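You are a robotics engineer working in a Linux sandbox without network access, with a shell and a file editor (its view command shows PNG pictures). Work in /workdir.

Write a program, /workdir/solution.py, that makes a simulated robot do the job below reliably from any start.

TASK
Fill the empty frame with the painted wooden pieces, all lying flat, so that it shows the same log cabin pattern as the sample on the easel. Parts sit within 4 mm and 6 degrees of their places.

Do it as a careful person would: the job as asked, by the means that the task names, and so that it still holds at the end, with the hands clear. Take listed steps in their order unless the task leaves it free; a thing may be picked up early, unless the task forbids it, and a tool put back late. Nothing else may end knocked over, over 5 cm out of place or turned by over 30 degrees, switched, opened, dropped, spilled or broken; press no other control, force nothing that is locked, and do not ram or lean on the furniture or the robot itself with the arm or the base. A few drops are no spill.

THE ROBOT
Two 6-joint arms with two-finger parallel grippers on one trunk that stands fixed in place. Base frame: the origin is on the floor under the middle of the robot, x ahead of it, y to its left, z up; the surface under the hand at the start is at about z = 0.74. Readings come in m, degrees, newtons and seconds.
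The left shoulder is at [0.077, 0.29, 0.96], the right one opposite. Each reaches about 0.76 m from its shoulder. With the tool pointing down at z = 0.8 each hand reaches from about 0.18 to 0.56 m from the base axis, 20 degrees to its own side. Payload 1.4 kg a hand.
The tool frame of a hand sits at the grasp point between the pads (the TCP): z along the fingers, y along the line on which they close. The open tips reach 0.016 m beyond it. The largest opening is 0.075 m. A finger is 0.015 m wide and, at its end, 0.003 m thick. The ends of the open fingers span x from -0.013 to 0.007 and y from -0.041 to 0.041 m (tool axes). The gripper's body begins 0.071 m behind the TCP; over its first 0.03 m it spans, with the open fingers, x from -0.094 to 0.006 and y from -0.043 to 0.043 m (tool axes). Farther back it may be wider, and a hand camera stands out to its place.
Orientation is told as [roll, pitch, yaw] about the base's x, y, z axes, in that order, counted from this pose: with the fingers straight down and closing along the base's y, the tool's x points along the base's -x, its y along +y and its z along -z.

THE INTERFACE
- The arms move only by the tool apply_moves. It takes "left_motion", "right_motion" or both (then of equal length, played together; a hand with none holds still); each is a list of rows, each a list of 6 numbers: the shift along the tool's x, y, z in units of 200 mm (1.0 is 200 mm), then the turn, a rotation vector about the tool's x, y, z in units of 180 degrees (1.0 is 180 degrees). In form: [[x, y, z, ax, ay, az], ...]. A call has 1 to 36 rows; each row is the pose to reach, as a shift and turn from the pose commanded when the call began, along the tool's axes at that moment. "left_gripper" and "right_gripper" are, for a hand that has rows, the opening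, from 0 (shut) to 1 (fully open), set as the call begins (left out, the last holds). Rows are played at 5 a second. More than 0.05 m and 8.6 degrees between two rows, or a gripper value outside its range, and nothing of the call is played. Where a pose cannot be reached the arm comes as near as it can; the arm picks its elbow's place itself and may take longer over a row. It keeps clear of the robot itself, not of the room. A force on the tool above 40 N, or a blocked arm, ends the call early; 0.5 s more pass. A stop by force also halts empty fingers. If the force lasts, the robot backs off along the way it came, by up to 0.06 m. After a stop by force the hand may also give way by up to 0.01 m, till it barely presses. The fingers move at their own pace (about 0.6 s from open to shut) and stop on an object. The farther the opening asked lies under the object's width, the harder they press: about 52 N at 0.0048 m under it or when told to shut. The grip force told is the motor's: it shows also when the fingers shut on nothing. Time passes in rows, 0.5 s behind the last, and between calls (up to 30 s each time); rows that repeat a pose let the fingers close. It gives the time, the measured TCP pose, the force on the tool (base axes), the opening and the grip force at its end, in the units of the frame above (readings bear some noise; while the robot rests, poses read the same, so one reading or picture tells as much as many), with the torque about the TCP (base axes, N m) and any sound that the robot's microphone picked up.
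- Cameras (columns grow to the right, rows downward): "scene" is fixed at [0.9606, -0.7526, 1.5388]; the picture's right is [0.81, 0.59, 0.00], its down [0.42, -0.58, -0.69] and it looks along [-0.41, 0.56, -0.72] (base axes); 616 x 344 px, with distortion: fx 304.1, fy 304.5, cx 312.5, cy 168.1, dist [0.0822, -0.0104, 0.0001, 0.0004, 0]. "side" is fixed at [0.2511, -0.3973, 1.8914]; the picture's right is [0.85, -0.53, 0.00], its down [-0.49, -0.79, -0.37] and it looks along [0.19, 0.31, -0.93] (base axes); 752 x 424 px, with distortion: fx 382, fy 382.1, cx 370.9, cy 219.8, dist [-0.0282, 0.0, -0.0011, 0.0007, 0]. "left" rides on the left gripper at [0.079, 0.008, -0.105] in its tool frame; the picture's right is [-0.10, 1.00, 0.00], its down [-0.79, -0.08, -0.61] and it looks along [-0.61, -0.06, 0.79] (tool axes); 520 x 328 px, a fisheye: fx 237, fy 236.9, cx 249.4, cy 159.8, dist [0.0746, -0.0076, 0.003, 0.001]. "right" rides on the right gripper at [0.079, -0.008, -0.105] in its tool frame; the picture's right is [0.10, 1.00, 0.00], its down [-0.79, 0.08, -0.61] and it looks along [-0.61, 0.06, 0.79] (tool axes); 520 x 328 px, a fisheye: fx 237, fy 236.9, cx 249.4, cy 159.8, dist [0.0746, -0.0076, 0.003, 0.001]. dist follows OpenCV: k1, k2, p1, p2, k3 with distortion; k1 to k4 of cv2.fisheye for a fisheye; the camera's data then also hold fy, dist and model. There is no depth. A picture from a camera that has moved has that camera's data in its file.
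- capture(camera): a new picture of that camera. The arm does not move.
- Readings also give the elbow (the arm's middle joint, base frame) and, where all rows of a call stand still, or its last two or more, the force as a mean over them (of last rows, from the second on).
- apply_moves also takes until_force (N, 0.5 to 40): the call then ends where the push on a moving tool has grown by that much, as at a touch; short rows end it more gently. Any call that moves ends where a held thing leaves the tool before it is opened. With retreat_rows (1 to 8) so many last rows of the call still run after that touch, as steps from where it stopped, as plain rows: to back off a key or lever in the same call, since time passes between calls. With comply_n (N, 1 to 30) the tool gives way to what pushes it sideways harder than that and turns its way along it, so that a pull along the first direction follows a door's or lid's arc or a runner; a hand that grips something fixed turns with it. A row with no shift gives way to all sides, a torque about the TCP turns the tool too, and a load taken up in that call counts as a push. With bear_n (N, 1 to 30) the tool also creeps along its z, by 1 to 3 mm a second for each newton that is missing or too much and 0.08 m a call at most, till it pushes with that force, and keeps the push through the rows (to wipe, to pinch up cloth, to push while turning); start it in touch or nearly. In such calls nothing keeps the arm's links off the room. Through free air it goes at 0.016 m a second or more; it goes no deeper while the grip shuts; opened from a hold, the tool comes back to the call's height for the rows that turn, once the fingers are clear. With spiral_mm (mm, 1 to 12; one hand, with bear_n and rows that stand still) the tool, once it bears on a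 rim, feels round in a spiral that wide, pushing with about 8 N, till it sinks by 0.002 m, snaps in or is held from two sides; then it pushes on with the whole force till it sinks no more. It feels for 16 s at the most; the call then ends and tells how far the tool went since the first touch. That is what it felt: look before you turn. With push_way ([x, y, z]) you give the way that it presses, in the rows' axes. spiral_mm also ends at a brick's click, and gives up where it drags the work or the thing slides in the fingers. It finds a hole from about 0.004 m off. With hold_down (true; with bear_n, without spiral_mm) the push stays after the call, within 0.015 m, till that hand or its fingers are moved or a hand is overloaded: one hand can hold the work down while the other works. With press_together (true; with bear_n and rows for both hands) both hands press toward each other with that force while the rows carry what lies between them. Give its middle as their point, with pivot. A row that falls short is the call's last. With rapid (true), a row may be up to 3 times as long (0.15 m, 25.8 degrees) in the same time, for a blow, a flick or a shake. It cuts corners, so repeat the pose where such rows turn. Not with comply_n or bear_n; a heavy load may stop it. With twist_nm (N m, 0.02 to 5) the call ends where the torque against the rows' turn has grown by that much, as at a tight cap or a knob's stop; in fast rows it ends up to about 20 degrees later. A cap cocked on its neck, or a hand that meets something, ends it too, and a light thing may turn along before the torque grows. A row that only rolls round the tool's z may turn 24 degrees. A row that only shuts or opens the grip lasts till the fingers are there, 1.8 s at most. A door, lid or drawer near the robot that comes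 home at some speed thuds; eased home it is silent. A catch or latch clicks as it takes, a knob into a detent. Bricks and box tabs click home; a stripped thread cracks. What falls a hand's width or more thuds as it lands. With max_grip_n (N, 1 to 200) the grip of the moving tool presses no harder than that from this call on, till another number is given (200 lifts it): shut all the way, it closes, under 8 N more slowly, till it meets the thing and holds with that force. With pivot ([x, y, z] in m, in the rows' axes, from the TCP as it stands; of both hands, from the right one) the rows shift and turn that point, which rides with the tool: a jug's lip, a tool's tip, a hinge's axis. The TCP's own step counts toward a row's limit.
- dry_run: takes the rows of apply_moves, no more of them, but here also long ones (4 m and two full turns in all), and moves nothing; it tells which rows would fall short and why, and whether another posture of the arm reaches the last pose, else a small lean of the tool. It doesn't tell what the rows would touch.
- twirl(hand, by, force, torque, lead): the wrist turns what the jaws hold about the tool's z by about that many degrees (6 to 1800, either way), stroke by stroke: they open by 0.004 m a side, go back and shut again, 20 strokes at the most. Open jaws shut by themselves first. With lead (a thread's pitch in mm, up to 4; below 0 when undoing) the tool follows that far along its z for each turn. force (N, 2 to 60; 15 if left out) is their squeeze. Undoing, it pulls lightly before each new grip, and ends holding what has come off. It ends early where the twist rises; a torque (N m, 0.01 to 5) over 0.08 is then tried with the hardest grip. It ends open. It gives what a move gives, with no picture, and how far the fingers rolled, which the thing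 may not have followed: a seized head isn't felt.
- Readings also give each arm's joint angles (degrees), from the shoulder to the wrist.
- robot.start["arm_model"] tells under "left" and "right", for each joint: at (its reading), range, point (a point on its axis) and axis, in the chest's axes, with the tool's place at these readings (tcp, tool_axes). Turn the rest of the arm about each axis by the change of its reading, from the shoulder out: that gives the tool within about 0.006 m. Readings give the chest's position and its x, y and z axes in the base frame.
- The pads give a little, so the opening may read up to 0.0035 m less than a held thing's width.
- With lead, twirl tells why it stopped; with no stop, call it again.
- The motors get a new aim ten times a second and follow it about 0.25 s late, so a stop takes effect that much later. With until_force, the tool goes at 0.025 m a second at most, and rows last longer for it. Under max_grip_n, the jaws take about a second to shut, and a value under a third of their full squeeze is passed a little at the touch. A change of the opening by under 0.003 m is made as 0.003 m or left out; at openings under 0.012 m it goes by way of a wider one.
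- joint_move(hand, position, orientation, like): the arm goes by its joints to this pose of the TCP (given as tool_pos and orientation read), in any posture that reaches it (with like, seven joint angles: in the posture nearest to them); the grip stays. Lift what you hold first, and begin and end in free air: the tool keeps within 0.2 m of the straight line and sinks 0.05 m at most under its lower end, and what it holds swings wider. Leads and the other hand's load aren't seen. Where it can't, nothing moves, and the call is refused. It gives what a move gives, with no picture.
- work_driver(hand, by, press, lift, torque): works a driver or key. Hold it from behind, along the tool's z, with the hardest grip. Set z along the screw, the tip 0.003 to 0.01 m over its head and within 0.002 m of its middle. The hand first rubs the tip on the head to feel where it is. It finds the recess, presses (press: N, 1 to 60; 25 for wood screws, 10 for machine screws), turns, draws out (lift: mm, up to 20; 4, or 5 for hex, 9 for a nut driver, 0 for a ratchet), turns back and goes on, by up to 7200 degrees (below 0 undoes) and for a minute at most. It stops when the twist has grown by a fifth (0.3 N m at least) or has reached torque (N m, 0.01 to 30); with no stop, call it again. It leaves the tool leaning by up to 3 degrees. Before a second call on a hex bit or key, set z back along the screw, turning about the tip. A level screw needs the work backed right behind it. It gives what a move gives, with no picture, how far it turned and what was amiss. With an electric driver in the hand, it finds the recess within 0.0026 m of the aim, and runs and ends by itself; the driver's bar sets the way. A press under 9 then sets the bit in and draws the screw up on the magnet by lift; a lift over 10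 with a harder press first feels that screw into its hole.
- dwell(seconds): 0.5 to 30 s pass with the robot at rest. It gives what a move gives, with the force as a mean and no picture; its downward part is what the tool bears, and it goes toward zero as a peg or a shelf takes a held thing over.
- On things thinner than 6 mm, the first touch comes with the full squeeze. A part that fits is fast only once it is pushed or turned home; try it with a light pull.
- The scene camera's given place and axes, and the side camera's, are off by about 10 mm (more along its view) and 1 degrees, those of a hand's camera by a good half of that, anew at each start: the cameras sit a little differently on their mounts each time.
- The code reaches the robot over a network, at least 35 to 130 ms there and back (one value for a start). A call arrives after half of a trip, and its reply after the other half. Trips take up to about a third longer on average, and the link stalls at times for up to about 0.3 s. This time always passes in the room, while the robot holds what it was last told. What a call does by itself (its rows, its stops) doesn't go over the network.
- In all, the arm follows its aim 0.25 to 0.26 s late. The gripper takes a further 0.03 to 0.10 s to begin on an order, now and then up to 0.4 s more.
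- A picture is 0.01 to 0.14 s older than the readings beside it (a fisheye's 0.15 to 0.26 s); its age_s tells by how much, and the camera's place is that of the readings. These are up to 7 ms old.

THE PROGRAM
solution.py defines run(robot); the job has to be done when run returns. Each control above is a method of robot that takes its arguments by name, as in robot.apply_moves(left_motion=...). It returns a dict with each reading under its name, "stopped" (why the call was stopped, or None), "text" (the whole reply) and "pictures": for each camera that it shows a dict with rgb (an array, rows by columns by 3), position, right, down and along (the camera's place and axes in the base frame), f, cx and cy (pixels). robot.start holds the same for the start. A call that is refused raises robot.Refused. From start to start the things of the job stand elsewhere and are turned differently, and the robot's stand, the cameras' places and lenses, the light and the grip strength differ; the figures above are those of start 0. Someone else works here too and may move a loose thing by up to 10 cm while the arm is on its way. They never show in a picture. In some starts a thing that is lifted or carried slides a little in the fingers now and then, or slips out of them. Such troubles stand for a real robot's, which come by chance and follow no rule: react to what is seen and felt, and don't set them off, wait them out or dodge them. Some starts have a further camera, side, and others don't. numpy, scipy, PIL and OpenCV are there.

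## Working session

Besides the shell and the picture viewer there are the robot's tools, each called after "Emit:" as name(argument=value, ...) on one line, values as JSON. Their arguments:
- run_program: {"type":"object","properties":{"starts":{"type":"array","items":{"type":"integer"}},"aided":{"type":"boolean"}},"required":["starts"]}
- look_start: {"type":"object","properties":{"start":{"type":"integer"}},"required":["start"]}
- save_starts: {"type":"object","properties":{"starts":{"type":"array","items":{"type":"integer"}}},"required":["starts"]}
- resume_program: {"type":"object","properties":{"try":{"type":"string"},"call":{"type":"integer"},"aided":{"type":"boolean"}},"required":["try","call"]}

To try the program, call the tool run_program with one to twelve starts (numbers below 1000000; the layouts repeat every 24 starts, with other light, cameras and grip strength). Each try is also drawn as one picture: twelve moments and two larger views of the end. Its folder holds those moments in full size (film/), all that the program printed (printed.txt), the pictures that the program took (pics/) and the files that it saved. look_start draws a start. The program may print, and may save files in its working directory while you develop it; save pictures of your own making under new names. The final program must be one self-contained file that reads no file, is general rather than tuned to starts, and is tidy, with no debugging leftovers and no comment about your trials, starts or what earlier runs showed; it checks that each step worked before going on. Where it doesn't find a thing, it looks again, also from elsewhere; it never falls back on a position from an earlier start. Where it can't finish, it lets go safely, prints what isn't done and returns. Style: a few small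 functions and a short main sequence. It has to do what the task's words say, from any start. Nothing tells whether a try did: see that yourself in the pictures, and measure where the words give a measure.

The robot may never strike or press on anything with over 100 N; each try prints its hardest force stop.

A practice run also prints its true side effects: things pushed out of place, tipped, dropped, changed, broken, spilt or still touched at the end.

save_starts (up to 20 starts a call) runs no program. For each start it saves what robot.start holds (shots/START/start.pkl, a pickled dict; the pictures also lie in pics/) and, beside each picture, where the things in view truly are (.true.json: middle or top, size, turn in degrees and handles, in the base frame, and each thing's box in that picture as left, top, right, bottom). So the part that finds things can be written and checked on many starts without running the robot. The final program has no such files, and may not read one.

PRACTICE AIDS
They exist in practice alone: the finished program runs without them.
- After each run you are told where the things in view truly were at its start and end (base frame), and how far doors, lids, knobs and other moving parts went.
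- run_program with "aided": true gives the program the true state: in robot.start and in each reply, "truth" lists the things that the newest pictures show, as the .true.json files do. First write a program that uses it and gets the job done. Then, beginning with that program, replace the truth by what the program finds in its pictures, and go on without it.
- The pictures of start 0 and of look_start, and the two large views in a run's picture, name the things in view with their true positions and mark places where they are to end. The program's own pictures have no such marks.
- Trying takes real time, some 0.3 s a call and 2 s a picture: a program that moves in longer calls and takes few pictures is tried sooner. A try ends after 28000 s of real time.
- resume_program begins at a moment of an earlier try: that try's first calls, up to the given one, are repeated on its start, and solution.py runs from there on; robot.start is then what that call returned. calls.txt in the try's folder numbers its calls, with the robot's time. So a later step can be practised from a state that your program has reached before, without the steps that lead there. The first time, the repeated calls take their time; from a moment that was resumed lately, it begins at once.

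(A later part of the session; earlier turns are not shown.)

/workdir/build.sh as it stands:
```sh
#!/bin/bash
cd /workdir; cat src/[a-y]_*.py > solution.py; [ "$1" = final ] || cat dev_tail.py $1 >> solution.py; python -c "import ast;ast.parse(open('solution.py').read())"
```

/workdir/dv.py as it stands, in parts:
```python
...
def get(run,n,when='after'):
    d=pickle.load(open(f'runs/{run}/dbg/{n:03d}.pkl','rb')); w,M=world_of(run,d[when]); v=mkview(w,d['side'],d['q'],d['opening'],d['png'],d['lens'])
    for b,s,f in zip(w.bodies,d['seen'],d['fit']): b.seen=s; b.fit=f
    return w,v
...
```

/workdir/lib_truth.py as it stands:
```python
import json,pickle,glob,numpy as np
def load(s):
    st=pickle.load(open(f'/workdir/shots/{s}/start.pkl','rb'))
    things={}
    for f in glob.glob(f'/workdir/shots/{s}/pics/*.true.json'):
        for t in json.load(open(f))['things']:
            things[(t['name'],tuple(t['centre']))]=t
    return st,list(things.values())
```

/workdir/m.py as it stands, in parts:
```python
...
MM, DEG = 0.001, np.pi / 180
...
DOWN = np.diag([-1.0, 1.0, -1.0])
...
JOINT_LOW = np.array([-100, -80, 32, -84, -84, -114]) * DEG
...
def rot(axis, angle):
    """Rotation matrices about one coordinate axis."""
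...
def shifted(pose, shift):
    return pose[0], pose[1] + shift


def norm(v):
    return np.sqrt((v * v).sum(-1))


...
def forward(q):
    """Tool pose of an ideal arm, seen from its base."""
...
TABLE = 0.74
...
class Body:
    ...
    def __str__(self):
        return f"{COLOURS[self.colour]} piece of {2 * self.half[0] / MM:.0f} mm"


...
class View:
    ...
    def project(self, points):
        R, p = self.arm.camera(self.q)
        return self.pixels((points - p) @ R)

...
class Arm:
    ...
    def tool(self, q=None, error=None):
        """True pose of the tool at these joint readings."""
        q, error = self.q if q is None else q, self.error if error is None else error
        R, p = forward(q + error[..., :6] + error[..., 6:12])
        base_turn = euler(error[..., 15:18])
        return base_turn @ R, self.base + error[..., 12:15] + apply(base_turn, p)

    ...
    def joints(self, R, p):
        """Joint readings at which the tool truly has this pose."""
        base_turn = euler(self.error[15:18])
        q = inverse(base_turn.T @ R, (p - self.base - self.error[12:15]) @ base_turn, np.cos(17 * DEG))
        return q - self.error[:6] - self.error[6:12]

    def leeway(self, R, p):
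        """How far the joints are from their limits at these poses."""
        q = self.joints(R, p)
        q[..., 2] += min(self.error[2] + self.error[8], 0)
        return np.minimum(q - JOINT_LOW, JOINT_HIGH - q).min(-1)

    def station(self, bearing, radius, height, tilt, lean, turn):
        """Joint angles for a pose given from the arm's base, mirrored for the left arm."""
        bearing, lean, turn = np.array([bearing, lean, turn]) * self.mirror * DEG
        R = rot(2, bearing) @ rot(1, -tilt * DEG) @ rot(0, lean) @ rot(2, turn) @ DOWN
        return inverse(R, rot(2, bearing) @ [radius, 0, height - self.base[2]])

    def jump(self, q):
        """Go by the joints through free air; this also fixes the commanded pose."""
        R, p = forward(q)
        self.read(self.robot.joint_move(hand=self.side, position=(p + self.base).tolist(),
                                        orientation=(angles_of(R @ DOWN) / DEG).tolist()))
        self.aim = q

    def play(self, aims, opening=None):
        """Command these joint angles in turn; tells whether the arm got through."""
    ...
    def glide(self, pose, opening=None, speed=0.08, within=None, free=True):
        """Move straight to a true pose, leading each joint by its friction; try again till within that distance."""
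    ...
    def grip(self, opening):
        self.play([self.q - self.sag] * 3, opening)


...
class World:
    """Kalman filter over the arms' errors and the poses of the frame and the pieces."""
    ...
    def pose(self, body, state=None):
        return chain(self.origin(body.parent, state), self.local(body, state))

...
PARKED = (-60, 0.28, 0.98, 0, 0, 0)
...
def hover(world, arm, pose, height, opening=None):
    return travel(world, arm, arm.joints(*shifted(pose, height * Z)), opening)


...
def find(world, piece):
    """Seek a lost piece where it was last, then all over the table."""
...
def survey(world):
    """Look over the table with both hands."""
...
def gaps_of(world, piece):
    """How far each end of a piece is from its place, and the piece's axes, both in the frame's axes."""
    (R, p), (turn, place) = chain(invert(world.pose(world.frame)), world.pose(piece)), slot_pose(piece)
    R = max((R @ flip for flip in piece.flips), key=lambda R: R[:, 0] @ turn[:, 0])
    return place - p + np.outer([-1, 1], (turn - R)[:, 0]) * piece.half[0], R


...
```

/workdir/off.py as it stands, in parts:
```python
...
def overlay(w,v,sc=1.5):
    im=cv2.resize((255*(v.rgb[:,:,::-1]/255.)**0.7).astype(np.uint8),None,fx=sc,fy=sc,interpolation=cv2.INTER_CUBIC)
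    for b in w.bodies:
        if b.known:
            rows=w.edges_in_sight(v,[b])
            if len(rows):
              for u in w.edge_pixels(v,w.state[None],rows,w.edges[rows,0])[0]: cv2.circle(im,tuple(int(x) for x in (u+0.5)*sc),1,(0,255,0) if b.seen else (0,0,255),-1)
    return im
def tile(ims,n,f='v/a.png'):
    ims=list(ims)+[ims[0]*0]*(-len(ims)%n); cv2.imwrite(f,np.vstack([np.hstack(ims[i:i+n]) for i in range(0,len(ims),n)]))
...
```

```bash
cd /workdir && for r in 017_start0 017_start3 017_start21; do ./ev.sh $r | cut -c1-1100; echo; done; cat dv.py; cat rp.py | head -40
```

```text
017_start0  {map: missing []} | l11 cre144: Pl(30,-10,-60) R Pr(0,0,0) S[14,9;1,1] nudge@22[2,6;0,0] inspect@25[2,6;1,1] nudge@26. | l47 yel72: Pl(0,0,0) R Pr(0,0,0) S[-1,-1;2,2 z-2,5 r-2] inspect@58[-1,-0;0,1 z-7,4 r-1] nudge@59? find@61 inspect@61? inspect@62[0,0;-0,-0 z-0,-2 r2] | l63 gre72: Pl(0,0,0) R Pr(0,0,0) S[-1,-1;2,2] inspect@74[-1,-1;2,2] nudge@75. | l108 blu90: Pl(-0,-12,-9) R Pr(0,0,0)! Pr(0,0,-18) S. | l120 pin126: Pr(-20,0,22) S[1,1;3,4] inspect@126[1,1;3,4] nudge@127[1,1;3,2 z5,-0 r0] inspect@130[0,0;2,1 z-1,-1 r0] nudge@131. | l140 cre162: Pr(-10,0,11) S[-1,-1;1,1 z-0,9 r0] inspect@146[-1,-1;1,1 z1,8 r-2] nudge@147[-2,-2;-1,0 z1,7 r-1] inspect@150[-1,-1;-0,-0 z-0,9 r-0] nudge@151[-2,-2;-1,0 z1,8 r-2] inspect@154[-1,-1;-0,-0 z0,9 r-0] nudge@155[-2,-2;-1,0 z1,7 r-2] inspect@158[-1,-1;-0,0 z-0,9 r-1] nudge@159[-2,-2;-1,0 z1,7 r-2] inspect@162[-1,-1;-0,-0 z-0,9 r-2] nudge@163[-2,-2;-1,0 z1,7 r-2] inspect@166[-2,-1;-0,-0 z0,8 r-0] nudge@167[-2,-2;-1,0 z1,7 r-2] inspect@170[-1,-1;-0,-0 z0,9 r-0] nudge@171[-2,-2;-1,0 z1,7 r-2] inspect@174[-1,-1;-0,-0 z-0,9 r-1] nudge@175[-

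017_start3  {map: missing []} | l6 cre144: Pl(-10,0,47) S[16,16;0,0] nudge@12[-0,-1;2,2 z4,2 r-2] inspect@15[-1,-1;2,2 z-2,2 r-3] | l52 red36: drag@52 find@55 inspect@55? Pl(30,-10,-15) R Pr(0,0,0) S. | l108 cre162: Pr(0,0,9) S[-0,-0;1,1 z2,10 r-1] inspect@114[-4,-3;2,2 z6,17 r-2] Pr(0,0,-45)! find@117 inspect@117? inspect@118? inspect@119[-2,-2;-0,0 z4,10 r-0] nudge@120[-2,-2;4,3 z14,18 r-11] inspect@122[-5,-5;2,3 z10,22 r-4] Pr(0,0,9)! find@125 inspect@125? inspect@126? inspect@127[-0,-0;2,2 z1,-6 r-0]f0.5 nudge@128[-2,-2;3,-0 z2,7 r5] inspect@129[-2,-1;2,1 z1,9 r4] nudge@130[-2,-1;0,2 z-6,9 r6] inspect@133[-1,-1;2,2 z1,9 r6] nudge@134[0,0;2,0 z11,10 r-1] inspect@137[1,1;2,1 z11,11 r-2] nudge@138[-2,-2;1,-1 z2,7 r5] inspect@141[-2,-1;1,0 z2,9 r5] nudge@142[-1,-1;0,0 z-2,9 r4] inspect@145[-1,-1;1,0 z1,9 r4] nudge@146[1,1;4,0 z12,10 r-0]f0.5 inspect@149[0,0;3,0 z11,10 r-0]f0.5 nudge@150[6,6;4,2 z18,14 r-4] inspect@153[6,6;2,2 z18,16 r-3] drag@154 Pr(-0,-22,-45)! FAIL {end t 821.0 cpu 52}

017_start21  {map: missing []} | l0 tea180: Pl(0,0,18)! find@2 inspect@2? Pl(0,0,18) S. | l9 cre144: Pl(0,0,0) R Pr(0,0,9) S[0,0;-5,-4 z0,13 r-3] inspect@20[-0,-0;-5,-4 z1,18 r-0] Pr(0,0,9) S[-0,-1;4,4 z4,4 r-1] inspect@27[0,-1;2,3 z-5,3 r-0] nudge@28. | l31 pur144: Pr(0,0,0) S[1,1;-0,1 z6,1 r-0] inspect@37[-0,-0;-0,1 z1,1 r2] | l38 pin108: Pr(0,0,0) S[0,0;2,2 z-2,4 r-1] inspect@44[1,1;1,2 z-6,4 r0] nudge@45? find@47 inspect@47? inspect@48? inspect@49[0,-0;-0,-0 z-1,2 r-6] | l50 blu108: Pr(-10,-12,11) R Pr(0,0,0) S[0,0;-0,0 z3,1 r-8] inspect@61[-0,-0;0,0 z1,1 r-7] | l80 red36: Pr(20,0,-13)! find@82 inspect@82? Pr(-0,-20,0) S. | l101 yel90: Pr(10,-0,-20) S[1,1;1,2] inspect@107[1,1;1,2] | l108 blu90: Pl(-20,0,40) R Pr(0,0,0) S[-1,-0;3,3 z-1,4 r-6] inspect@119[-0,-0;1,1 z-6,3 r-4] nudge@120?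 find@122 inspect@122? inspect@123[-0,-0;0,0 z-3,-2 r-0]f0.6 | l136 cre162: Pr(0,0,-9) S[0,0;2,1 z3,9 r1] inspect@142[-0,-0;2,0 z1,9 r2] nudge@143[-1,-0;2,0 z1,8 r-5] inspect@146[-1,-1;2,0 z2,9 r-4] nudge@147[-1,-1;2,-0 z1,8 r-5] inspect@150[-1,-1;2,0 z2,8 r-4] nudge@151[-0,-0;2,0 z1,8 r-5] inspect@1

from off import *
def world_of(run,snap):
    M=pickle.load(open(f'runs/{run}/dbg/map.pkl','rb')); rb=Rb(); rb.start=load(0)[0]; w=World(rb)
    w.sample=M['sample']; w.easel=easel_boxes(w.sample); w.table=M['table'].astype(np.float32)
    for a,g in zip(w.arms,M['mounts']): a.given_mount=g
    restore(w,snap if snap is not None else M['snap']); return w,M
def restore(w,s):
    w.state[:]=s['state']; w.cov=s['cov'].astype(float)
    for b,(par,k,play) in zip(w.bodies,s['b']): b.parent={None:None,'frame':w.frame,'right':w.arms[0],'left':w.arms[1]}[par]; b.known=k; b.play=play
    for a,x in zip(w.arms,s['arms']): a.q,a.q_seen,a.opening,a.balance,a.friction,a.sag,a.aim=x
def mkview(w,side,q,opening,png,lens):
    v=View.__new__(View); v.arm=w.arms[side=='left']; v.q=q; v.opening=opening; v.rgb=cv2.imdecode(png,1); v.size=np.array(v.rgb.shape[1::-1]); v.focal,v.centre,v.lens=lens; v.label(); return v
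def get(run,n,when='after'):
    d=pickle.load(open(f'runs/{run}/dbg/{n:03d}.pkl','rb')); w,M=world_of(run,d[when]); v=mkview(w,d['side'],d['q'],d['opening'],d['png'],d['lens'])
    for b,s,f in zip(w.bodies,d['seen'],d['fit']): b.seen=s; b.fit=f
    return w,v
def show(run,ns,cols=3,sc=1.25,when='after',raw=False,crop=None):
    ims=[]
    for n in ns:
        w,v=get(run,n,when)
        if raw:
            for b in w.bodies: b.known=False
        im=overlay(w,v,sc)
        if crop: im=im[int(crop[1]*sc):int(crop[3]*sc),int(crop[0]*sc):int(crop[2]*sc)].copy()
        cv2.putText(im,str(n),(4,18),0,.6,(255,255,0),2); ims.append(im)
    tile(ims,cols)
if __name__=='__main__':
    ns=list(map(int,sys.argv[2:])); show(sys.argv[1],ns,3 if len(ns)>4 else 2,1.0 if len(ns)>4 else 1.4)
from dv import *
import os
def replay(run,upto=999,hook=None,remap=True):
    w,M=world_of(run,None); last=M['snap']
    if remap:
        w2=World(w.robot)
        for a,b in zip(w2.arms,w.arms): a.given_mount=b.given_mount; a.q=b.q
        w=w2; make_map(w,[mkview(w,*v) for v in M['views']])
    n=0
    while n<upto and os.path.exists(f'runs/{run}/dbg/{n+1:03d}.pkl'):
        n+=1; d=pickle.load(open(f'runs/{run}/dbg/{n:03d}.pkl','rb')); s=d['before']; new=[]
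        for a,x in zip(w.arms,s['arms']): a.q,a.opening=x[0],x[2]
        for b,(par,k,play),old in zip(w.bodies,s['b'],last['b']):
            P={None:None,'frame':w.frame,'right':w.arms[0],'left':w.arms[1]}[par]; x=s['state'][b.index].copy()
            if k and (par!=old[0] or abs(x-last['state'][b.index]).max()>1e-9):
                if par=='frame' and run<'017': x[2]+=.002
                w.put(b,chain(w.origin(P),(euler(x[3:]),x[:3])),HELD if par in('left','right') else getattr(m,'SEATED',LYING) if par else LYING,P); new.append(b)
            elif k and b.known: w.stir(b,np.sqrt(np.maximum(np.diag(s['cov'])[b.index]-np.diag(last['cov'])[b.index],0)))
            if not k: b.known=False; b.parent=None
        v=mkview(w,d['side'],d['q'],d['opening'],d['png'],d['lens']); w.absorb(v); last=d['after']
        if hook: hook(w,v,n,new)
    return w,v
def gaps(w,p): return (gaps_of(w,p)[0][:,:2]/MM).ravel()
if __name__=='__main__':
  for run in sys.argv[1:]:
    first={}; ff=[]
    def hook(w,v,n,new):
        if w.frame.shown>4: ff.append(w.frame.fit)
        for b in new:
            if b.parent is w.frame: first[b]=(n,gaps(w,b),b.fit,b.shown)
    w,v=replay(run,hook=hook); print(run,'frame fit',np.percentile(ff,[5,25,50]))
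    for b,(n,g,f,sh) in first.items(): print(f'  l{n}',COLOURS[b.colour],round(2*b.half[0]/MM),g.round(1),'f%.2f s%.0f'%(f,sh),'end',gaps(w,b).round(1))
```

```bash
cd /workdir && python - <<'E'
from dv import *
ims=[]
for run,n,k in (('017_start0',58,5),('017_start0',59,5),('017_start21',44,9),('017_start21',45,9),('017_start21',119,7),('017_start21',120,7)):
    w,v=get(run,n); p=w.pieces[k]; c=v.project(w.pose(p)[1]); sc=3
    im=overlay(w,v,sc); x,y=(c*sc).astype(int); x=np.clip(x,230,im.shape[1]-230); y=np.clip(y,200,im.shape[0]-200)
    im=im[y-200:y+200,x-230:x+230].copy(); cv2.putText(im,'%d fit %.2f'%(n,p.fit),(4,18),0,.6,(255,255,0),2); ims.append(im)
    print(n,(gaps_of(w,p)[0]/MM).round(1).ravel(),w.state[p.index[3]]/DEG)
tile(ims,3)
E
```

```text
58 [-0.9  2.   1.6 -1.   2.3 -5.3] -1.6335178954655158
59 [-0.9  0.3  7.1 -0.4  1.1 -3.8] -0.5627635606596807
44 [ 0.4  1.8  1.8  0.3  2.  -4.3] -0.6347175579786155
45 [ 0.8  1.2  5.8  0.7  1.6 -3.6] 0.3193196946097586
119 [-0.7  2.7  0.9 -0.5  2.8 -3.8] -6.181405461045706
120 [-0.1  0.9  5.6 -0.   1.3 -2.6] -3.9456288710354372
```

View /workdir/v/a.png

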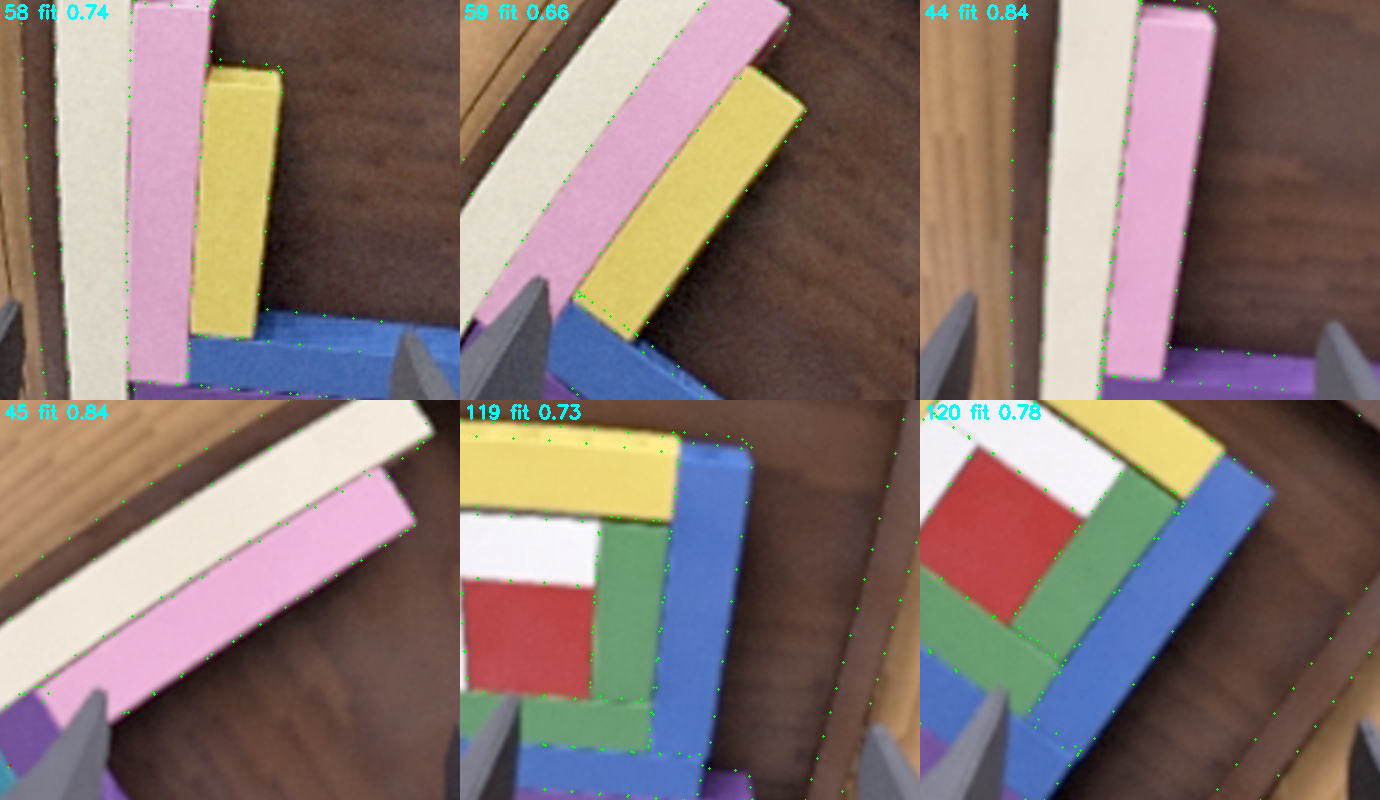

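```bash
cd /workdir && for r in 017_start4 017_start1; do awk '/seat/{n++} n==1{print} /-> seat/{print; exit}' runs/$r/log.txt | sed 's/ piece of //; s/  */ /g; s/dq.*//' | cut -c1-150; echo; done
```

```text
[c57 l3] seat right teal180 mm short 0
[c59 l4] look r 0.24s frame 1 0.86 [ 488. -148.2] 1.5 held 1 0.63 [ 29.1 0.1 -16.8] [ -0. 1.6 180. ]
[c60 l4] glide [ 2.5 1.1 -29.2] miss [ 2. 1.2 -1.1] [ 0.3 -0.4 0.2] 
[c61 l5] look r 0.26s frame 1 0.75 [ 488. -148.2] 1.5 held 1 0.66 [ 28.8 0.1 -16.3] [ -0.1 1.5 180.1]
[c64 l5] glide [ -1.3 -1.4 -15.3] miss [-2. -0.9 -5.2] [-0.2 0.6 0.1] 
[c67 l5] glide [8.8 8. 5.2] miss [-3. -0.8 -8.7] [-0.5 0.9 0.1] 
[c68 l5] glide [2. 0.8 1.6] miss [0.2 0.8 0.2] [-0.2 0. -0.1] 
[c70 l5] glide [ 0. 0. 18.] miss [ 0.4 -0.2 0. ] [ 0.1 -0. -0.1] 
[c71 l5] glide [ 0. 0. 30.] miss [ 0.9 -0.4 1.3] [ 0.1 -0.1 -0.1] 
[c72 l6] look r 0.16s frame 1 0.77 [ 489.3 -147.9] 1.2
[c72 l6] -> seat None gaps [ 0.3 -0.5 -2.9 0.4 -0.2 -8. ] roll -0.7 fit 0.76

[c75 l8] seat right teal180 mm short 0
[c77 l9] look r 0.38s frame 1 0.58 [ 541.2 -156.9] 9.7 held 1 0.92 [ 36.8 0.7 -21.1] [ 0.2 -8.6 -180. ]
[c78 l9] glide [-12.1 -5.3 -34.1] miss [-2.1 -0.1 2.9] [-0.3 0.3 0. ] 
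[c79 l10] look r 0.26s frame 1 0.80 [ 559.8 -154.3] 9.7 held 1 0.62 [ 35.3 0.7 -21.8] [ 0.1 -8.1 -180. ]
[c81 l10] glide [ 19.9 2.4 -18.8] miss [0.3 1.1 1.6] [ 0.1 -0.2 0.1] 
[c84 l10] glide [ 5.4 6.9 -1.5] miss [-5. -4.2 2.3] [-0. 0.3 -0.3] 
[c85 l10] glide [ 4. 4.1 -10. ] miss [-0.2 -1. 4.6] [ 0.2 0.4 -0.3] 
[c87 l10] glide [ 0. 0. 18.] miss [ 2.9 0.6 13.2] [ 0.4 -0.9 -0. ] 
[c88 l10] glide [ 0. 0. 30.] miss [-1.2 -1.7 13.8] [ 0.5 -1. -0. ] 
[c89 l11] look r 0.17s frame 1 0.84 [ 559.2 -155. ] 9.7
[c89 l11] -> seat None gaps [-0.8 0.6 -4.3 -0.7 1.4 -7.7] roll -5.0 fit 0.90
```

```bash
cd /workdir && grep -E '^\[c8[1-8] ' runs/017_start1/log.txt | sed 's/  */ /g' | cut -c1-170; python - <<'E'
from off import *
np.set_printoptions(precision=1,suppress=True,linewidth=200)
F=open('runs/017_start1/glides.pkl','rb'); R=[]
while True:
    try: R.append(pickle.load(F))
    except EOFError: break
k=0
for side,q0,a0,aims,q1,t,op,r in R:
    if t is not None and abs(forward(q1)[1][2]-forward(t[0])[1][2])>.012:
        print(q0/DEG,t[0]/DEG,aims[-1]/DEG,q1/DEG,r); k+=1
        if k>3: break
E
```

```text
[c81 l10] glide [ 19.9 2.4 -18.8] miss [0.3 1.1 1.6] [ 0.1 -0.2 0.1] dq [0.09, -0.09, -0.2, 0.08, -0.02, 0.01] 
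[c84 l10] glide [ 5.4 6.9 -1.5] miss [-5. -4.2 2.3] [-0. 0.3 -0.3] dq [-0.22, -0.09, -0.48, 0.85, -0.08, 0.1] 
[c85 l10] glide [ 4. 4.1 -10. ] miss [-0.2 -1. 4.6] [ 0.2 0.4 -0.3] dq [-0.21, 0.08, -1.18, 1.41, -0.32, 0.14] 
[c87 l10] glide [ 0. 0. 18.] miss [ 2.9 0.6 13.2] [ 0.4 -0.9 -0. ] dq [-0.08, -0.71, -1.64, 1.33, 0.05, -0.03] 
[c88 l10] glide [ 0. 0. 30.] miss [-1.2 -1.7 13.8] [ 0.5 -1. -0. ] dq [-0.13, -0.19, -3.1, 2.14, -0.04, -0.09] 
[27.  66.9 42.  59.4  0.8 13.7] [27.  66.5 38.6 63.2  0.8 13.7] [26.9 65.8 38.  63.4  0.8 13.6] [26.9 65.8 36.9 64.5  0.9 13.7] True
[26.9 65.8 36.9 64.5  0.9 13.7] [26.9 64.8 32.3 70.1  0.9 13.6] [26.8 63.8 32.3 70.3  0.9 13.5] [26.7 64.6 29.2 72.3  0.8 13.5] True
```

```bash
cd /workdir && ls runs/017_start1; sed -n '83,88p' runs/017_start1/calls.txt | cut -c1-260; grep -E '^\[c(9[0-9]|10[0-9]) ' runs/017_start1/log.txt | sed 's/  */ /g' | cut -c1-150 | head -14; python - <<'E'
from off import *
np.set_printoptions(precision=1,suppress=True,linewidth=200)
F=open('runs/017_start1/glides.pkl','rb'); R=[]
while True:
    try: R.append(pickle.load(F))
    except EOFError: break
k=[i for i,(side,q0,a0,aims,q1,t,op,r) in enumerate(R) if t is not None and abs(forward(q1)[1][2]-forward(t[0])[1][2])>.012][0]
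for side,q0,a0,aims,q1,t,op,r in R[k-7:k+8]:
    print(side,(aims[-1]/DEG),'lag',(aims[-1]-q1)/DEG,(forward(aims[-1])[1]-forward(q1)[1])/MM,'%.1f'%(op/MM))
E
```

```text
calls.txt
dbg
film
film.png
glides.pkl
log.txt
pics
printed.txt
solution.py
83 104.1 s apply_moves
84 105.7 s apply_moves
85 107.7 s apply_moves
86 108.9 s apply_moves
87 110.5 s apply_moves
88 112.1 s apply_moves
[c91 l12] look r 0.28s frame 1 0.68 [ 559.1 -155.1] 9.7
[c91 l12] -> inspect None gaps [-0.6 0.7 -4.9 -0.6 1.7 -8.1] roll -3.4 fit 0.91
[c91 l12] nudge teal piece of 180 mm
[c93 l13] look r 0.25s frame 1 0.75 [ 559.2 -155.2] 9.6
[c94 l13] shut [0.075, 0.0]
[c94 l13] glide [ 0.4 -1.6 -48.7] miss [-0.5 -1.1 4.3] [ 0.3 0.3 -0.2] dq [-0.19, -0.36, -0.29, 0.84, -0.33, 0.05] 
[c95 l14] look r 0.22s frame 1 0.43 [ 559.2 -155.1] 9.6
[c96 l14] shut [0.075, 0.0]
[c97 l14] shut [0.075, 0.0]
[c97 l14] glide [ 0.3 3.8 -23.5] miss [-1.4 0.1 -0.9] [-0. 0.3 0.3] dq [0.02, 0.09, -0.03, 0.25, -0.12, -0.25] 
[c99 l14] glide [-0.1 8.6 0.6] miss [ 0.3 -1.4 2. ] [-0.1 0.2 -0.5] dq [-0.09, -0.09, -0.37, 0.67, 0.17, 0.39] 
[c100 l14] glide [ 1.3 -7.9 20. ] miss [ 0.6 -0.6 4.1] [-0.2 -0.1 0.2] dq [-0.05, -0.18, -0.61, 0.73, 0.15, -0.31] 
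[c101 l14] glide [ 0. 0. 30.] miss [0.4 0.5 8.8] [ 0.2 -0.3 -0. ] dq [0.01, -0.52, -0.94, 1.15, -0.06, 0.03] 
[c102 l15] look r 0.13s frame 1 0.83 [ 559.8 -156.6] 9.6
right [26.2 71.  36.3 64.5 -0.3 12.3] lag [-0.2  1.6 -0.9  0.1 -0.2 -0.5] [ -0.7  -1.7 -10.2] 16.6
right [26.8 71.7 36.  63.9  0.6 12.9] lag [ 0.2  1.7 -0.7 -0.5  0.5  0.1] [ -0.2   0.3 -12. ] 16.6
right [27.3 73.4 32.3 66.1  0.4 13.8] lag [ 0.6  1.   0.5 -1.   0.4  0.4] [ -2.9   3.4 -11.3] 16.6
right [27.6 73.5 32.3 65.5  0.6 13. ] lag [ 0.5  0.6  0.  -0.3  0.4 -0.2] [-2.4  2.7 -5.3] 16.6
right [26.9 71.4 32.3 66.7  0.1 13.7] lag [ 0.1 -0.9  0.5 -0.6 -0.   0.3] [2.1 2.7 5.5] 16.6
right [27.7 66.4 44.3 56.5  1.6 14. ] lag [ 0.5 -1.1  1.8 -1.9  0.8  0.3] [0.9 3.7 1.4] 16.6
right [27.1 67.4 42.5 58.3  0.8 13.7] lag [ 0.1  0.6  0.6 -1.1 -0.   0. ] [-0.2  1.5 -7.3] 26.6
right [26.9 65.8 38.  63.4  0.8 13.6] lag [ 0.   0.   1.  -1.1 -0.1 -0.1] [ 0.   0.6 -4.6] 26.6
right [26.8 63.8 32.3 70.3  0.9 13.5] lag [ 0.1 -0.8  3.1 -1.9  0.  -0. ] [-1.8 -0.3 -6.9] 75.0
right [  43.5   56.6   65.    49.5   28.7 -101.6] lag [ 0.4 -0.9  1.3 -1.7  0.8 -0.4] [0.4 3.6 4.5] 75.0
right [19.5 57.4 53.4 53.  -1.9 95.6] lag [ 0.   1.   0.3 -0.6 -0.4  0.6] [ -1.3   1.2 -10.1] 75.0
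right [20.5 59.7 60.1 44.6  1.8 96.6] lag [ 0.5  1.4  0.9 -1.3  0.8  0.4] [ -3.9   1.5 -16.5] 0.0
right [20.9 61.2 61.9 41.1  2.1 95.6] lag [ 0.5  1.4  0.8 -1.4  0.4 -0.5] [ -4.8   1.7 -16.5] 0.0
right [20.9 61.6 62.  40.2  1.2 95.6] lag [ 0.4  1.3  0.8 -1.6 -0.2 -0.2] [ -4.    3.3 -14.9] 0.0
right [21.9 61.7 59.7 42.3  2.3 97.4] lag [ 0.6  1.4 -0.2 -0.6  0.3  0.6] [ -2.5   4.3 -11.6] 0.0
```

```bash
cd /workdir && cat > x4.py <<'E'
def run(robot):
    world = World(robot); arm = world.arms[0]; T = {}
    rd = arm.read
    def read(r): rd(r); T["t"] = r["text"]
    arm.read = read
    survey(world)
    def go(dz, name):
        pose = shifted(arm.tool(), dz * Z); arm.glide(pose, free=False)
        print(name, "%+.0f" % (dz / MM), "miss", (arm.tool()[1] - pose[1]) / MM, "q", arm.q[1:4] / DEG, "lag", (arm.aim - arm.q)[1:4] / DEG, T["t"][:T["t"].find("time_s")][:150].replace("\n", " "))
    for r in (0.45, 0.53, 0.555, 0.565):
        pose = rot(2, -12 * DEG) @ DOWN, arm.base * [1, 1, 0] + rot(2, -12 * DEG) @ [r, 0, 0.80]
        hover(world, arm, pose, 0.0, 0.0); arm.jump(arm.joints(*pose))
        print("r", r, "leeway %.1f" % (arm.leeway(*pose) / DEG))
        for dz in (-0.025, 0.018, 0.03, -0.03): go(dz, "free")
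        if r in (0.45, 0.53):
            go(TABLE + 0.016 - 0.008 - arm.tool()[1][2], "press"); arm.grip(0.02)
            for dz in (0.018, 0.03, -0.03, 0.03): go(dz, "after")
    hover(world, arm, arm.tool(arm.station(*PARKED)), 0)
E
./build.sh x4.py
```

```text
(no output)
```

Emit:
run_program(starts=[1])

```text
start 1: the program ran to its end; ended at 103 s after 86 calls; force stops 0; side effects: none; picture: runs/024_start1/film.png
truly, at the start (base frame, m): empty frame middle [0.569, -0.139, 0.747], turned 11.0 degrees; red wooden square middle [0.31, 0.06, 0.749], turned -125.0 degrees; white wooden strip middle [0.322, -0.182, 0.749], turned -141.0 degrees; white wooden strip middle [0.566, 0.069, 0.749], turned -141.0 degrees; green wooden strip middle [0.313, 0.2, 0.749], turned -22.0 degrees; green wooden strip middle [0.499, 0.038, 0.749], turned -98.0 degrees; yellow wooden strip middle [0.372, 0.119, 0.749], turned -83.0 degrees; yellow wooden strip middle [0.449, -0.612, 0.749], turned -85.0 degrees; blue wooden strip middle [0.375, -0.052, 0.749], turned -119.0 degrees; blue wooden strip middle [0.665, -0.357, 0.749], turned 155.0 degrees; pink wooden strip middle [0.33, -0.3, 0.749], turned -69.0 degrees; pink wooden strip middle [0.323, -0.503, 0.749], turned 113.0 degrees; purple wooden strip middle [0.507, 0.351, 0.749], turned -57.0 degrees; purple wooden strip middle [0.476, -0.434, 0.749], turned 0.0 degrees; cream wooden strip middle [0.506, 0.193, 0.749], turned 138.0 degrees; cream wooden strip middle [0.464, -0.334, 0.749], turned 35.0 degrees
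truly, at the end (base frame, m): empty frame middle [0.569, -0.139, 0.747], turned 11.0 degrees; red wooden square middle [0.31, 0.06, 0.749], turned -125.0 degrees; white wooden strip middle [0.322, -0.182, 0.749], turned -141.0 degrees; white wooden strip middle [0.566, 0.069, 0.749], turned -141.0 degrees; green wooden strip middle [0.313, 0.2, 0.749], turned -22.0 degrees; green wooden strip middle [0.499, 0.038, 0.749], turned -98.0 degrees; yellow wooden strip middle [0.372, 0.119, 0.749], turned -83.0 degrees; yellow wooden strip middle [0.449, -0.612, 0.749], turned -85.0 degrees; blue wooden strip middle [0.375, -0.052, 0.749], turned -119.0 degrees; blue wooden strip middle [0.665, -0.357, 0.749], turned 155.0 degrees; pink wooden strip middle [0.33, -0.3, 0.749], turned -69.0 degrees; pink wooden strip middle [0.323, -0.503, 0.749], turned 113.0 degrees; purple wooden strip middle [0.507, 0.351, 0.749], turned -57.0 degrees; purple wooden strip middle [0.476, -0.434, 0.749], turned 0.0 degrees; cream wooden strip middle [0.506, 0.193, 0.749], turned 138.0 degrees; cream wooden strip middle [0.464, -0.334, 0.749], turned 35.0 degrees
r 0.45 leeway 24.3
free -25 miss [ 0.9 -0.4  0.4] q [58.6 61.9 55.2] lag [ 0.7  0.8 -0.4] 
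free +18 miss [ 0.6 -0.2 -2. ] q [57.9 59.5 58.5] lag [-1.6  0.   0. ] 
free +30 miss [-0.4 -0.2 -1.4] q [56.1 56.1 63.5] lag [-0.8 -1.3  0.8] 
free -30 miss [-1.9 -0.3  1. ] q [57.2 60.7 57.8] lag [ 1.3 -0.2 -0.1] 
press -47 miss [0.  0.3 3.9] q [60.6 64.4 50.7] lag [ 1.3  0.4 -0.6] 
after +18 miss [ 0.4 -1.6 -1.4] q [58.7 63.7 53. ] lag [-1.  -0.9  0.9] 
after +30 miss [-0.2 -0.3 -1.8] q [56.8 60.7 58.1] lag [-1.3 -0.4  0.2] 
after -30 miss [-1.7  0.1 -0.1] q [58.9 63.7 53.2] lag [ 0.9  0.2 -0.4] 
after +30 miss [ 0.8 -0.3 -0.9] q [56.7 61.  57.9] lag [-1.1 -0.6  0.6] 
r 0.53 leeway -1.2
free -25 miss [-4.4  0.5 -8.2] q [72.9 38.3 66.4] lag [-0.2  0.4 -0.5] 
free +18 miss [-0.6 -1.  -1.4] q [71.9 36.3 69.2] lag [-0.8 -1.3  0.8] 
free +30 miss [-1.5  0.3  3.6] q [69.6 33.3 74.1] lag [ 0.  -1.1  0.8] 
free -30 miss [-3.8  0.9 -9.2] q [71.5 38.7 68.3] lag [-0.9  1.4 -1. ] 
press -24 miss [ 1.1 -0.2  5.2] q [72.5 41.  64.7] lag [ 1.2  0.8 -0.8] 
after +18 miss [ 1.  -1.9 -0.6] q [70.9 39.7 67.2] lag [-1.1 -0.5  0.6] 
after +30 miss [ 0.7 -0.9 -0.4] q [70.3 34.2 73.2] lag [ 0.8 -0.7  0.5] 
after -30 miss [ -6.2   1.3 -11.1] q [72.  40.5 66.9] lag [-0.3 -0.3 -0.1] 
after +30 miss [ 3.  -0.1  2.6] q [70.5 35.8 72.2] lag [-0.7 -0.3  0.6] 
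r 0.555 leeway -1.2
free -25 miss [ -6.7   0.1 -13.1] q [73.3 38.8 65.3] lag [-0.5 -0.3 -0. ] 
free +18 miss [ 0.5  0.2 -0.1] q [71.9 37.4 67.8] lag [-0.5 -1.5  1. ] 
free +30 miss [ 1.1 -0.3  6.5] q [70.3 32.  73.9] lag [-0.3  0.2  0.1] 
free -30 miss [ -3.7   0.8 -10.4] q [72.  38.1 67.6] lag [-0.8  1.1 -0.6] 
r 0.565 leeway -1.2
free -25 miss [ -6.8   0.3 -14.2] q [73.  39.1 64.8] lag [-0.7 -0.1 -0.1] 
free +18 miss [ 2.3 -0.5  2.9] q [71.9 36.4 68. ] lag [-0.8 -0.2  0.3] 
free +30 miss [-2.4  0.9 -2.4] q [70.4 33.1 72.9] lag [-0.8 -0.9  0.8] 
free -30 miss [ -4.8   1.  -11.1] q [71.9 39.8 66.1] lag [-0.3 -0.1  0. ]
```

```bash
cd /workdir && cat > x2.py <<'E'
def run(robot):
    world = World(robot); rng = np.random.default_rng(1); out = []
    arm = world.arms[0]
    world.arms[1].jump(world.arms[1].station(*PARKED)); arm.jump(arm.station(*PARKED))
    for n in range(16):
        while True:
            q = arm.station(rng.uniform(-10, 35), rng.uniform(0.5, 0.68), 0.88, rng.uniform(0, 35), 0, rng.uniform(-90, 40))
            if 2 * DEG < q[2] - JOINT_LOW[2] < 12 * DEG and arm.leeway(*arm.tool(q)) > 2 * DEG: break
        ds = [np.r_[rng.normal(size=2) * 2 * MM, -0.037], np.r_[rng.normal(size=2) * 1.5 * MM, -0.018], rot(2, rng.uniform(0, 6.3)) @ X * 7 * MM]
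        for variant in range(4):
            arm.jump(q + np.array([0, -3, 6, -3, 0, 0]) * DEG); arm.play([q]); pose = arm.tool(q); es = []
            for d in ds:
                pose = shifted(pose, d); t = arm.joints(*pose)
                aim = t + arm.friction * np.tanh((t - arm.q) / (0.1 * DEG)) - arm.sag
                if variant == 0: arm.glide(pose, free=False)
                if variant == 1: arm.glide(pose, speed=0.012, free=False)
                if variant == 2: arm.jump(aim)
                if variant == 3: arm.play([arm.aim + (aim - arm.aim) * s for s in np.sin(np.linspace(0, np.pi / 2, 7))[1:]] + [aim])
                es.append(arm.tool()[1] - arm.tool(t)[1])
            out.append((variant, np.array(es) / MM))
    for v in range(4):
        e = np.array([x[1] for x in out if x[0] == v])
        print(v, "z mean", e[..., 2].mean(0), "z sd", e[..., 2].std(0), "median", np.median(norm(e), 0), "max", norm(e).max(0))
E
./build.sh x2.py
```

```text
(no output)
```

Emit:
run_program(starts=[1])

```text
start 1: the program ran to its end; ended at 480 s after 322 calls; force stops 0; side effects: none; picture: runs/025_start1/film.png
truly, at the start (base frame, m): empty frame middle [0.569, -0.139, 0.747], turned 11.0 degrees; red wooden square middle [0.31, 0.06, 0.749], turned -125.0 degrees; white wooden strip middle [0.322, -0.182, 0.749], turned -141.0 degrees; white wooden strip middle [0.566, 0.069, 0.749], turned -141.0 degrees; green wooden strip middle [0.313, 0.2, 0.749], turned -22.0 degrees; green wooden strip middle [0.499, 0.038, 0.749], turned -98.0 degrees; yellow wooden strip middle [0.372, 0.119, 0.749], turned -83.0 degrees; yellow wooden strip middle [0.449, -0.612, 0.749], turned -85.0 degrees; blue wooden strip middle [0.375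, -0.052, 0.749], turned -119.0 degrees; blue wooden strip middle [0.665, -0.357, 0.749], turned 155.0 degrees; pink wooden strip middle [0.33, -0.3, 0.749], turned -69.0 degrees; pink wooden strip middle [0.323, -0.503, 0.749], turned 113.0 degrees; purple wooden strip middle [0.507, 0.351, 0.749], turned -57.0 degrees; purple wooden strip middle [0.476, -0.434, 0.749], turned 0.0 degrees; cream wooden strip middle [0.506, 0.193, 0.749], turned 138.0 degrees; cream wooden strip middle [0.464, -0.334, 0.749], turned 35.0 degrees
truly, at the end (base frame, m): empty frame middle [0.569, -0.139, 0.747], turned 11.0 degrees; red wooden square middle [0.31, 0.06, 0.749], turned -125.0 degrees; white wooden strip middle [0.322, -0.182, 0.749], turned -141.0 degrees; white wooden strip middle [0.566, 0.069, 0.749], turned -141.0 degrees; green wooden strip middle [0.313, 0.2, 0.749], turned -22.0 degrees; green wooden strip middle [0.499, 0.038, 0.749], turned -98.0 degrees; yellow wooden strip middle [0.372, 0.119, 0.749], turned -83.0 degrees; yellow wooden strip middle [0.449, -0.612, 0.749], turned -85.0 degrees; blue wooden strip middle [0.375, -0.052, 0.749], turned -119.0 degrees; blue wooden strip middle [0.665, -0.357, 0.749], turned 155.0 degrees; pink wooden strip middle [0.33, -0.3, 0.749], turned -69.0 degrees; pink wooden strip middle [0.323, -0.503, 0.749], turned 113.0 degrees; purple wooden strip middle [0.507, 0.351, 0.749], turned -57.0 degrees; purple wooden strip middle [0.476, -0.434, 0.749], turned 0.0 degrees; cream wooden strip middle [0.506, 0.193, 0.749], turned 138.0 degrees; cream wooden strip middle [0.539, -0.307, 0.749], turned 35.0 degrees
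0 z mean [-7.4 -1.2 -1.5] z sd [5.5 1.7 2. ] median [8.9 2.3 2.4] max [19.6  4.9  7.5]
1 z mean [-4.8 -2.5 -1.4] z sd [2.5 2.1 1.7] median [4.5 3.9 2.2] max [12.8  6.9  4.5]
2 z mean [-5.7 -1.9 -1.9] z sd [3.4 2.4 2.8] median [5.  3.1 2.6] max [13.2  8.2  7.8]
3 z mean [-8.8 -2.  -1.7] z sd [5.9 1.4 1.9] median [9.1 2.8 2.4] max [22.5  5.8  5.2]
```

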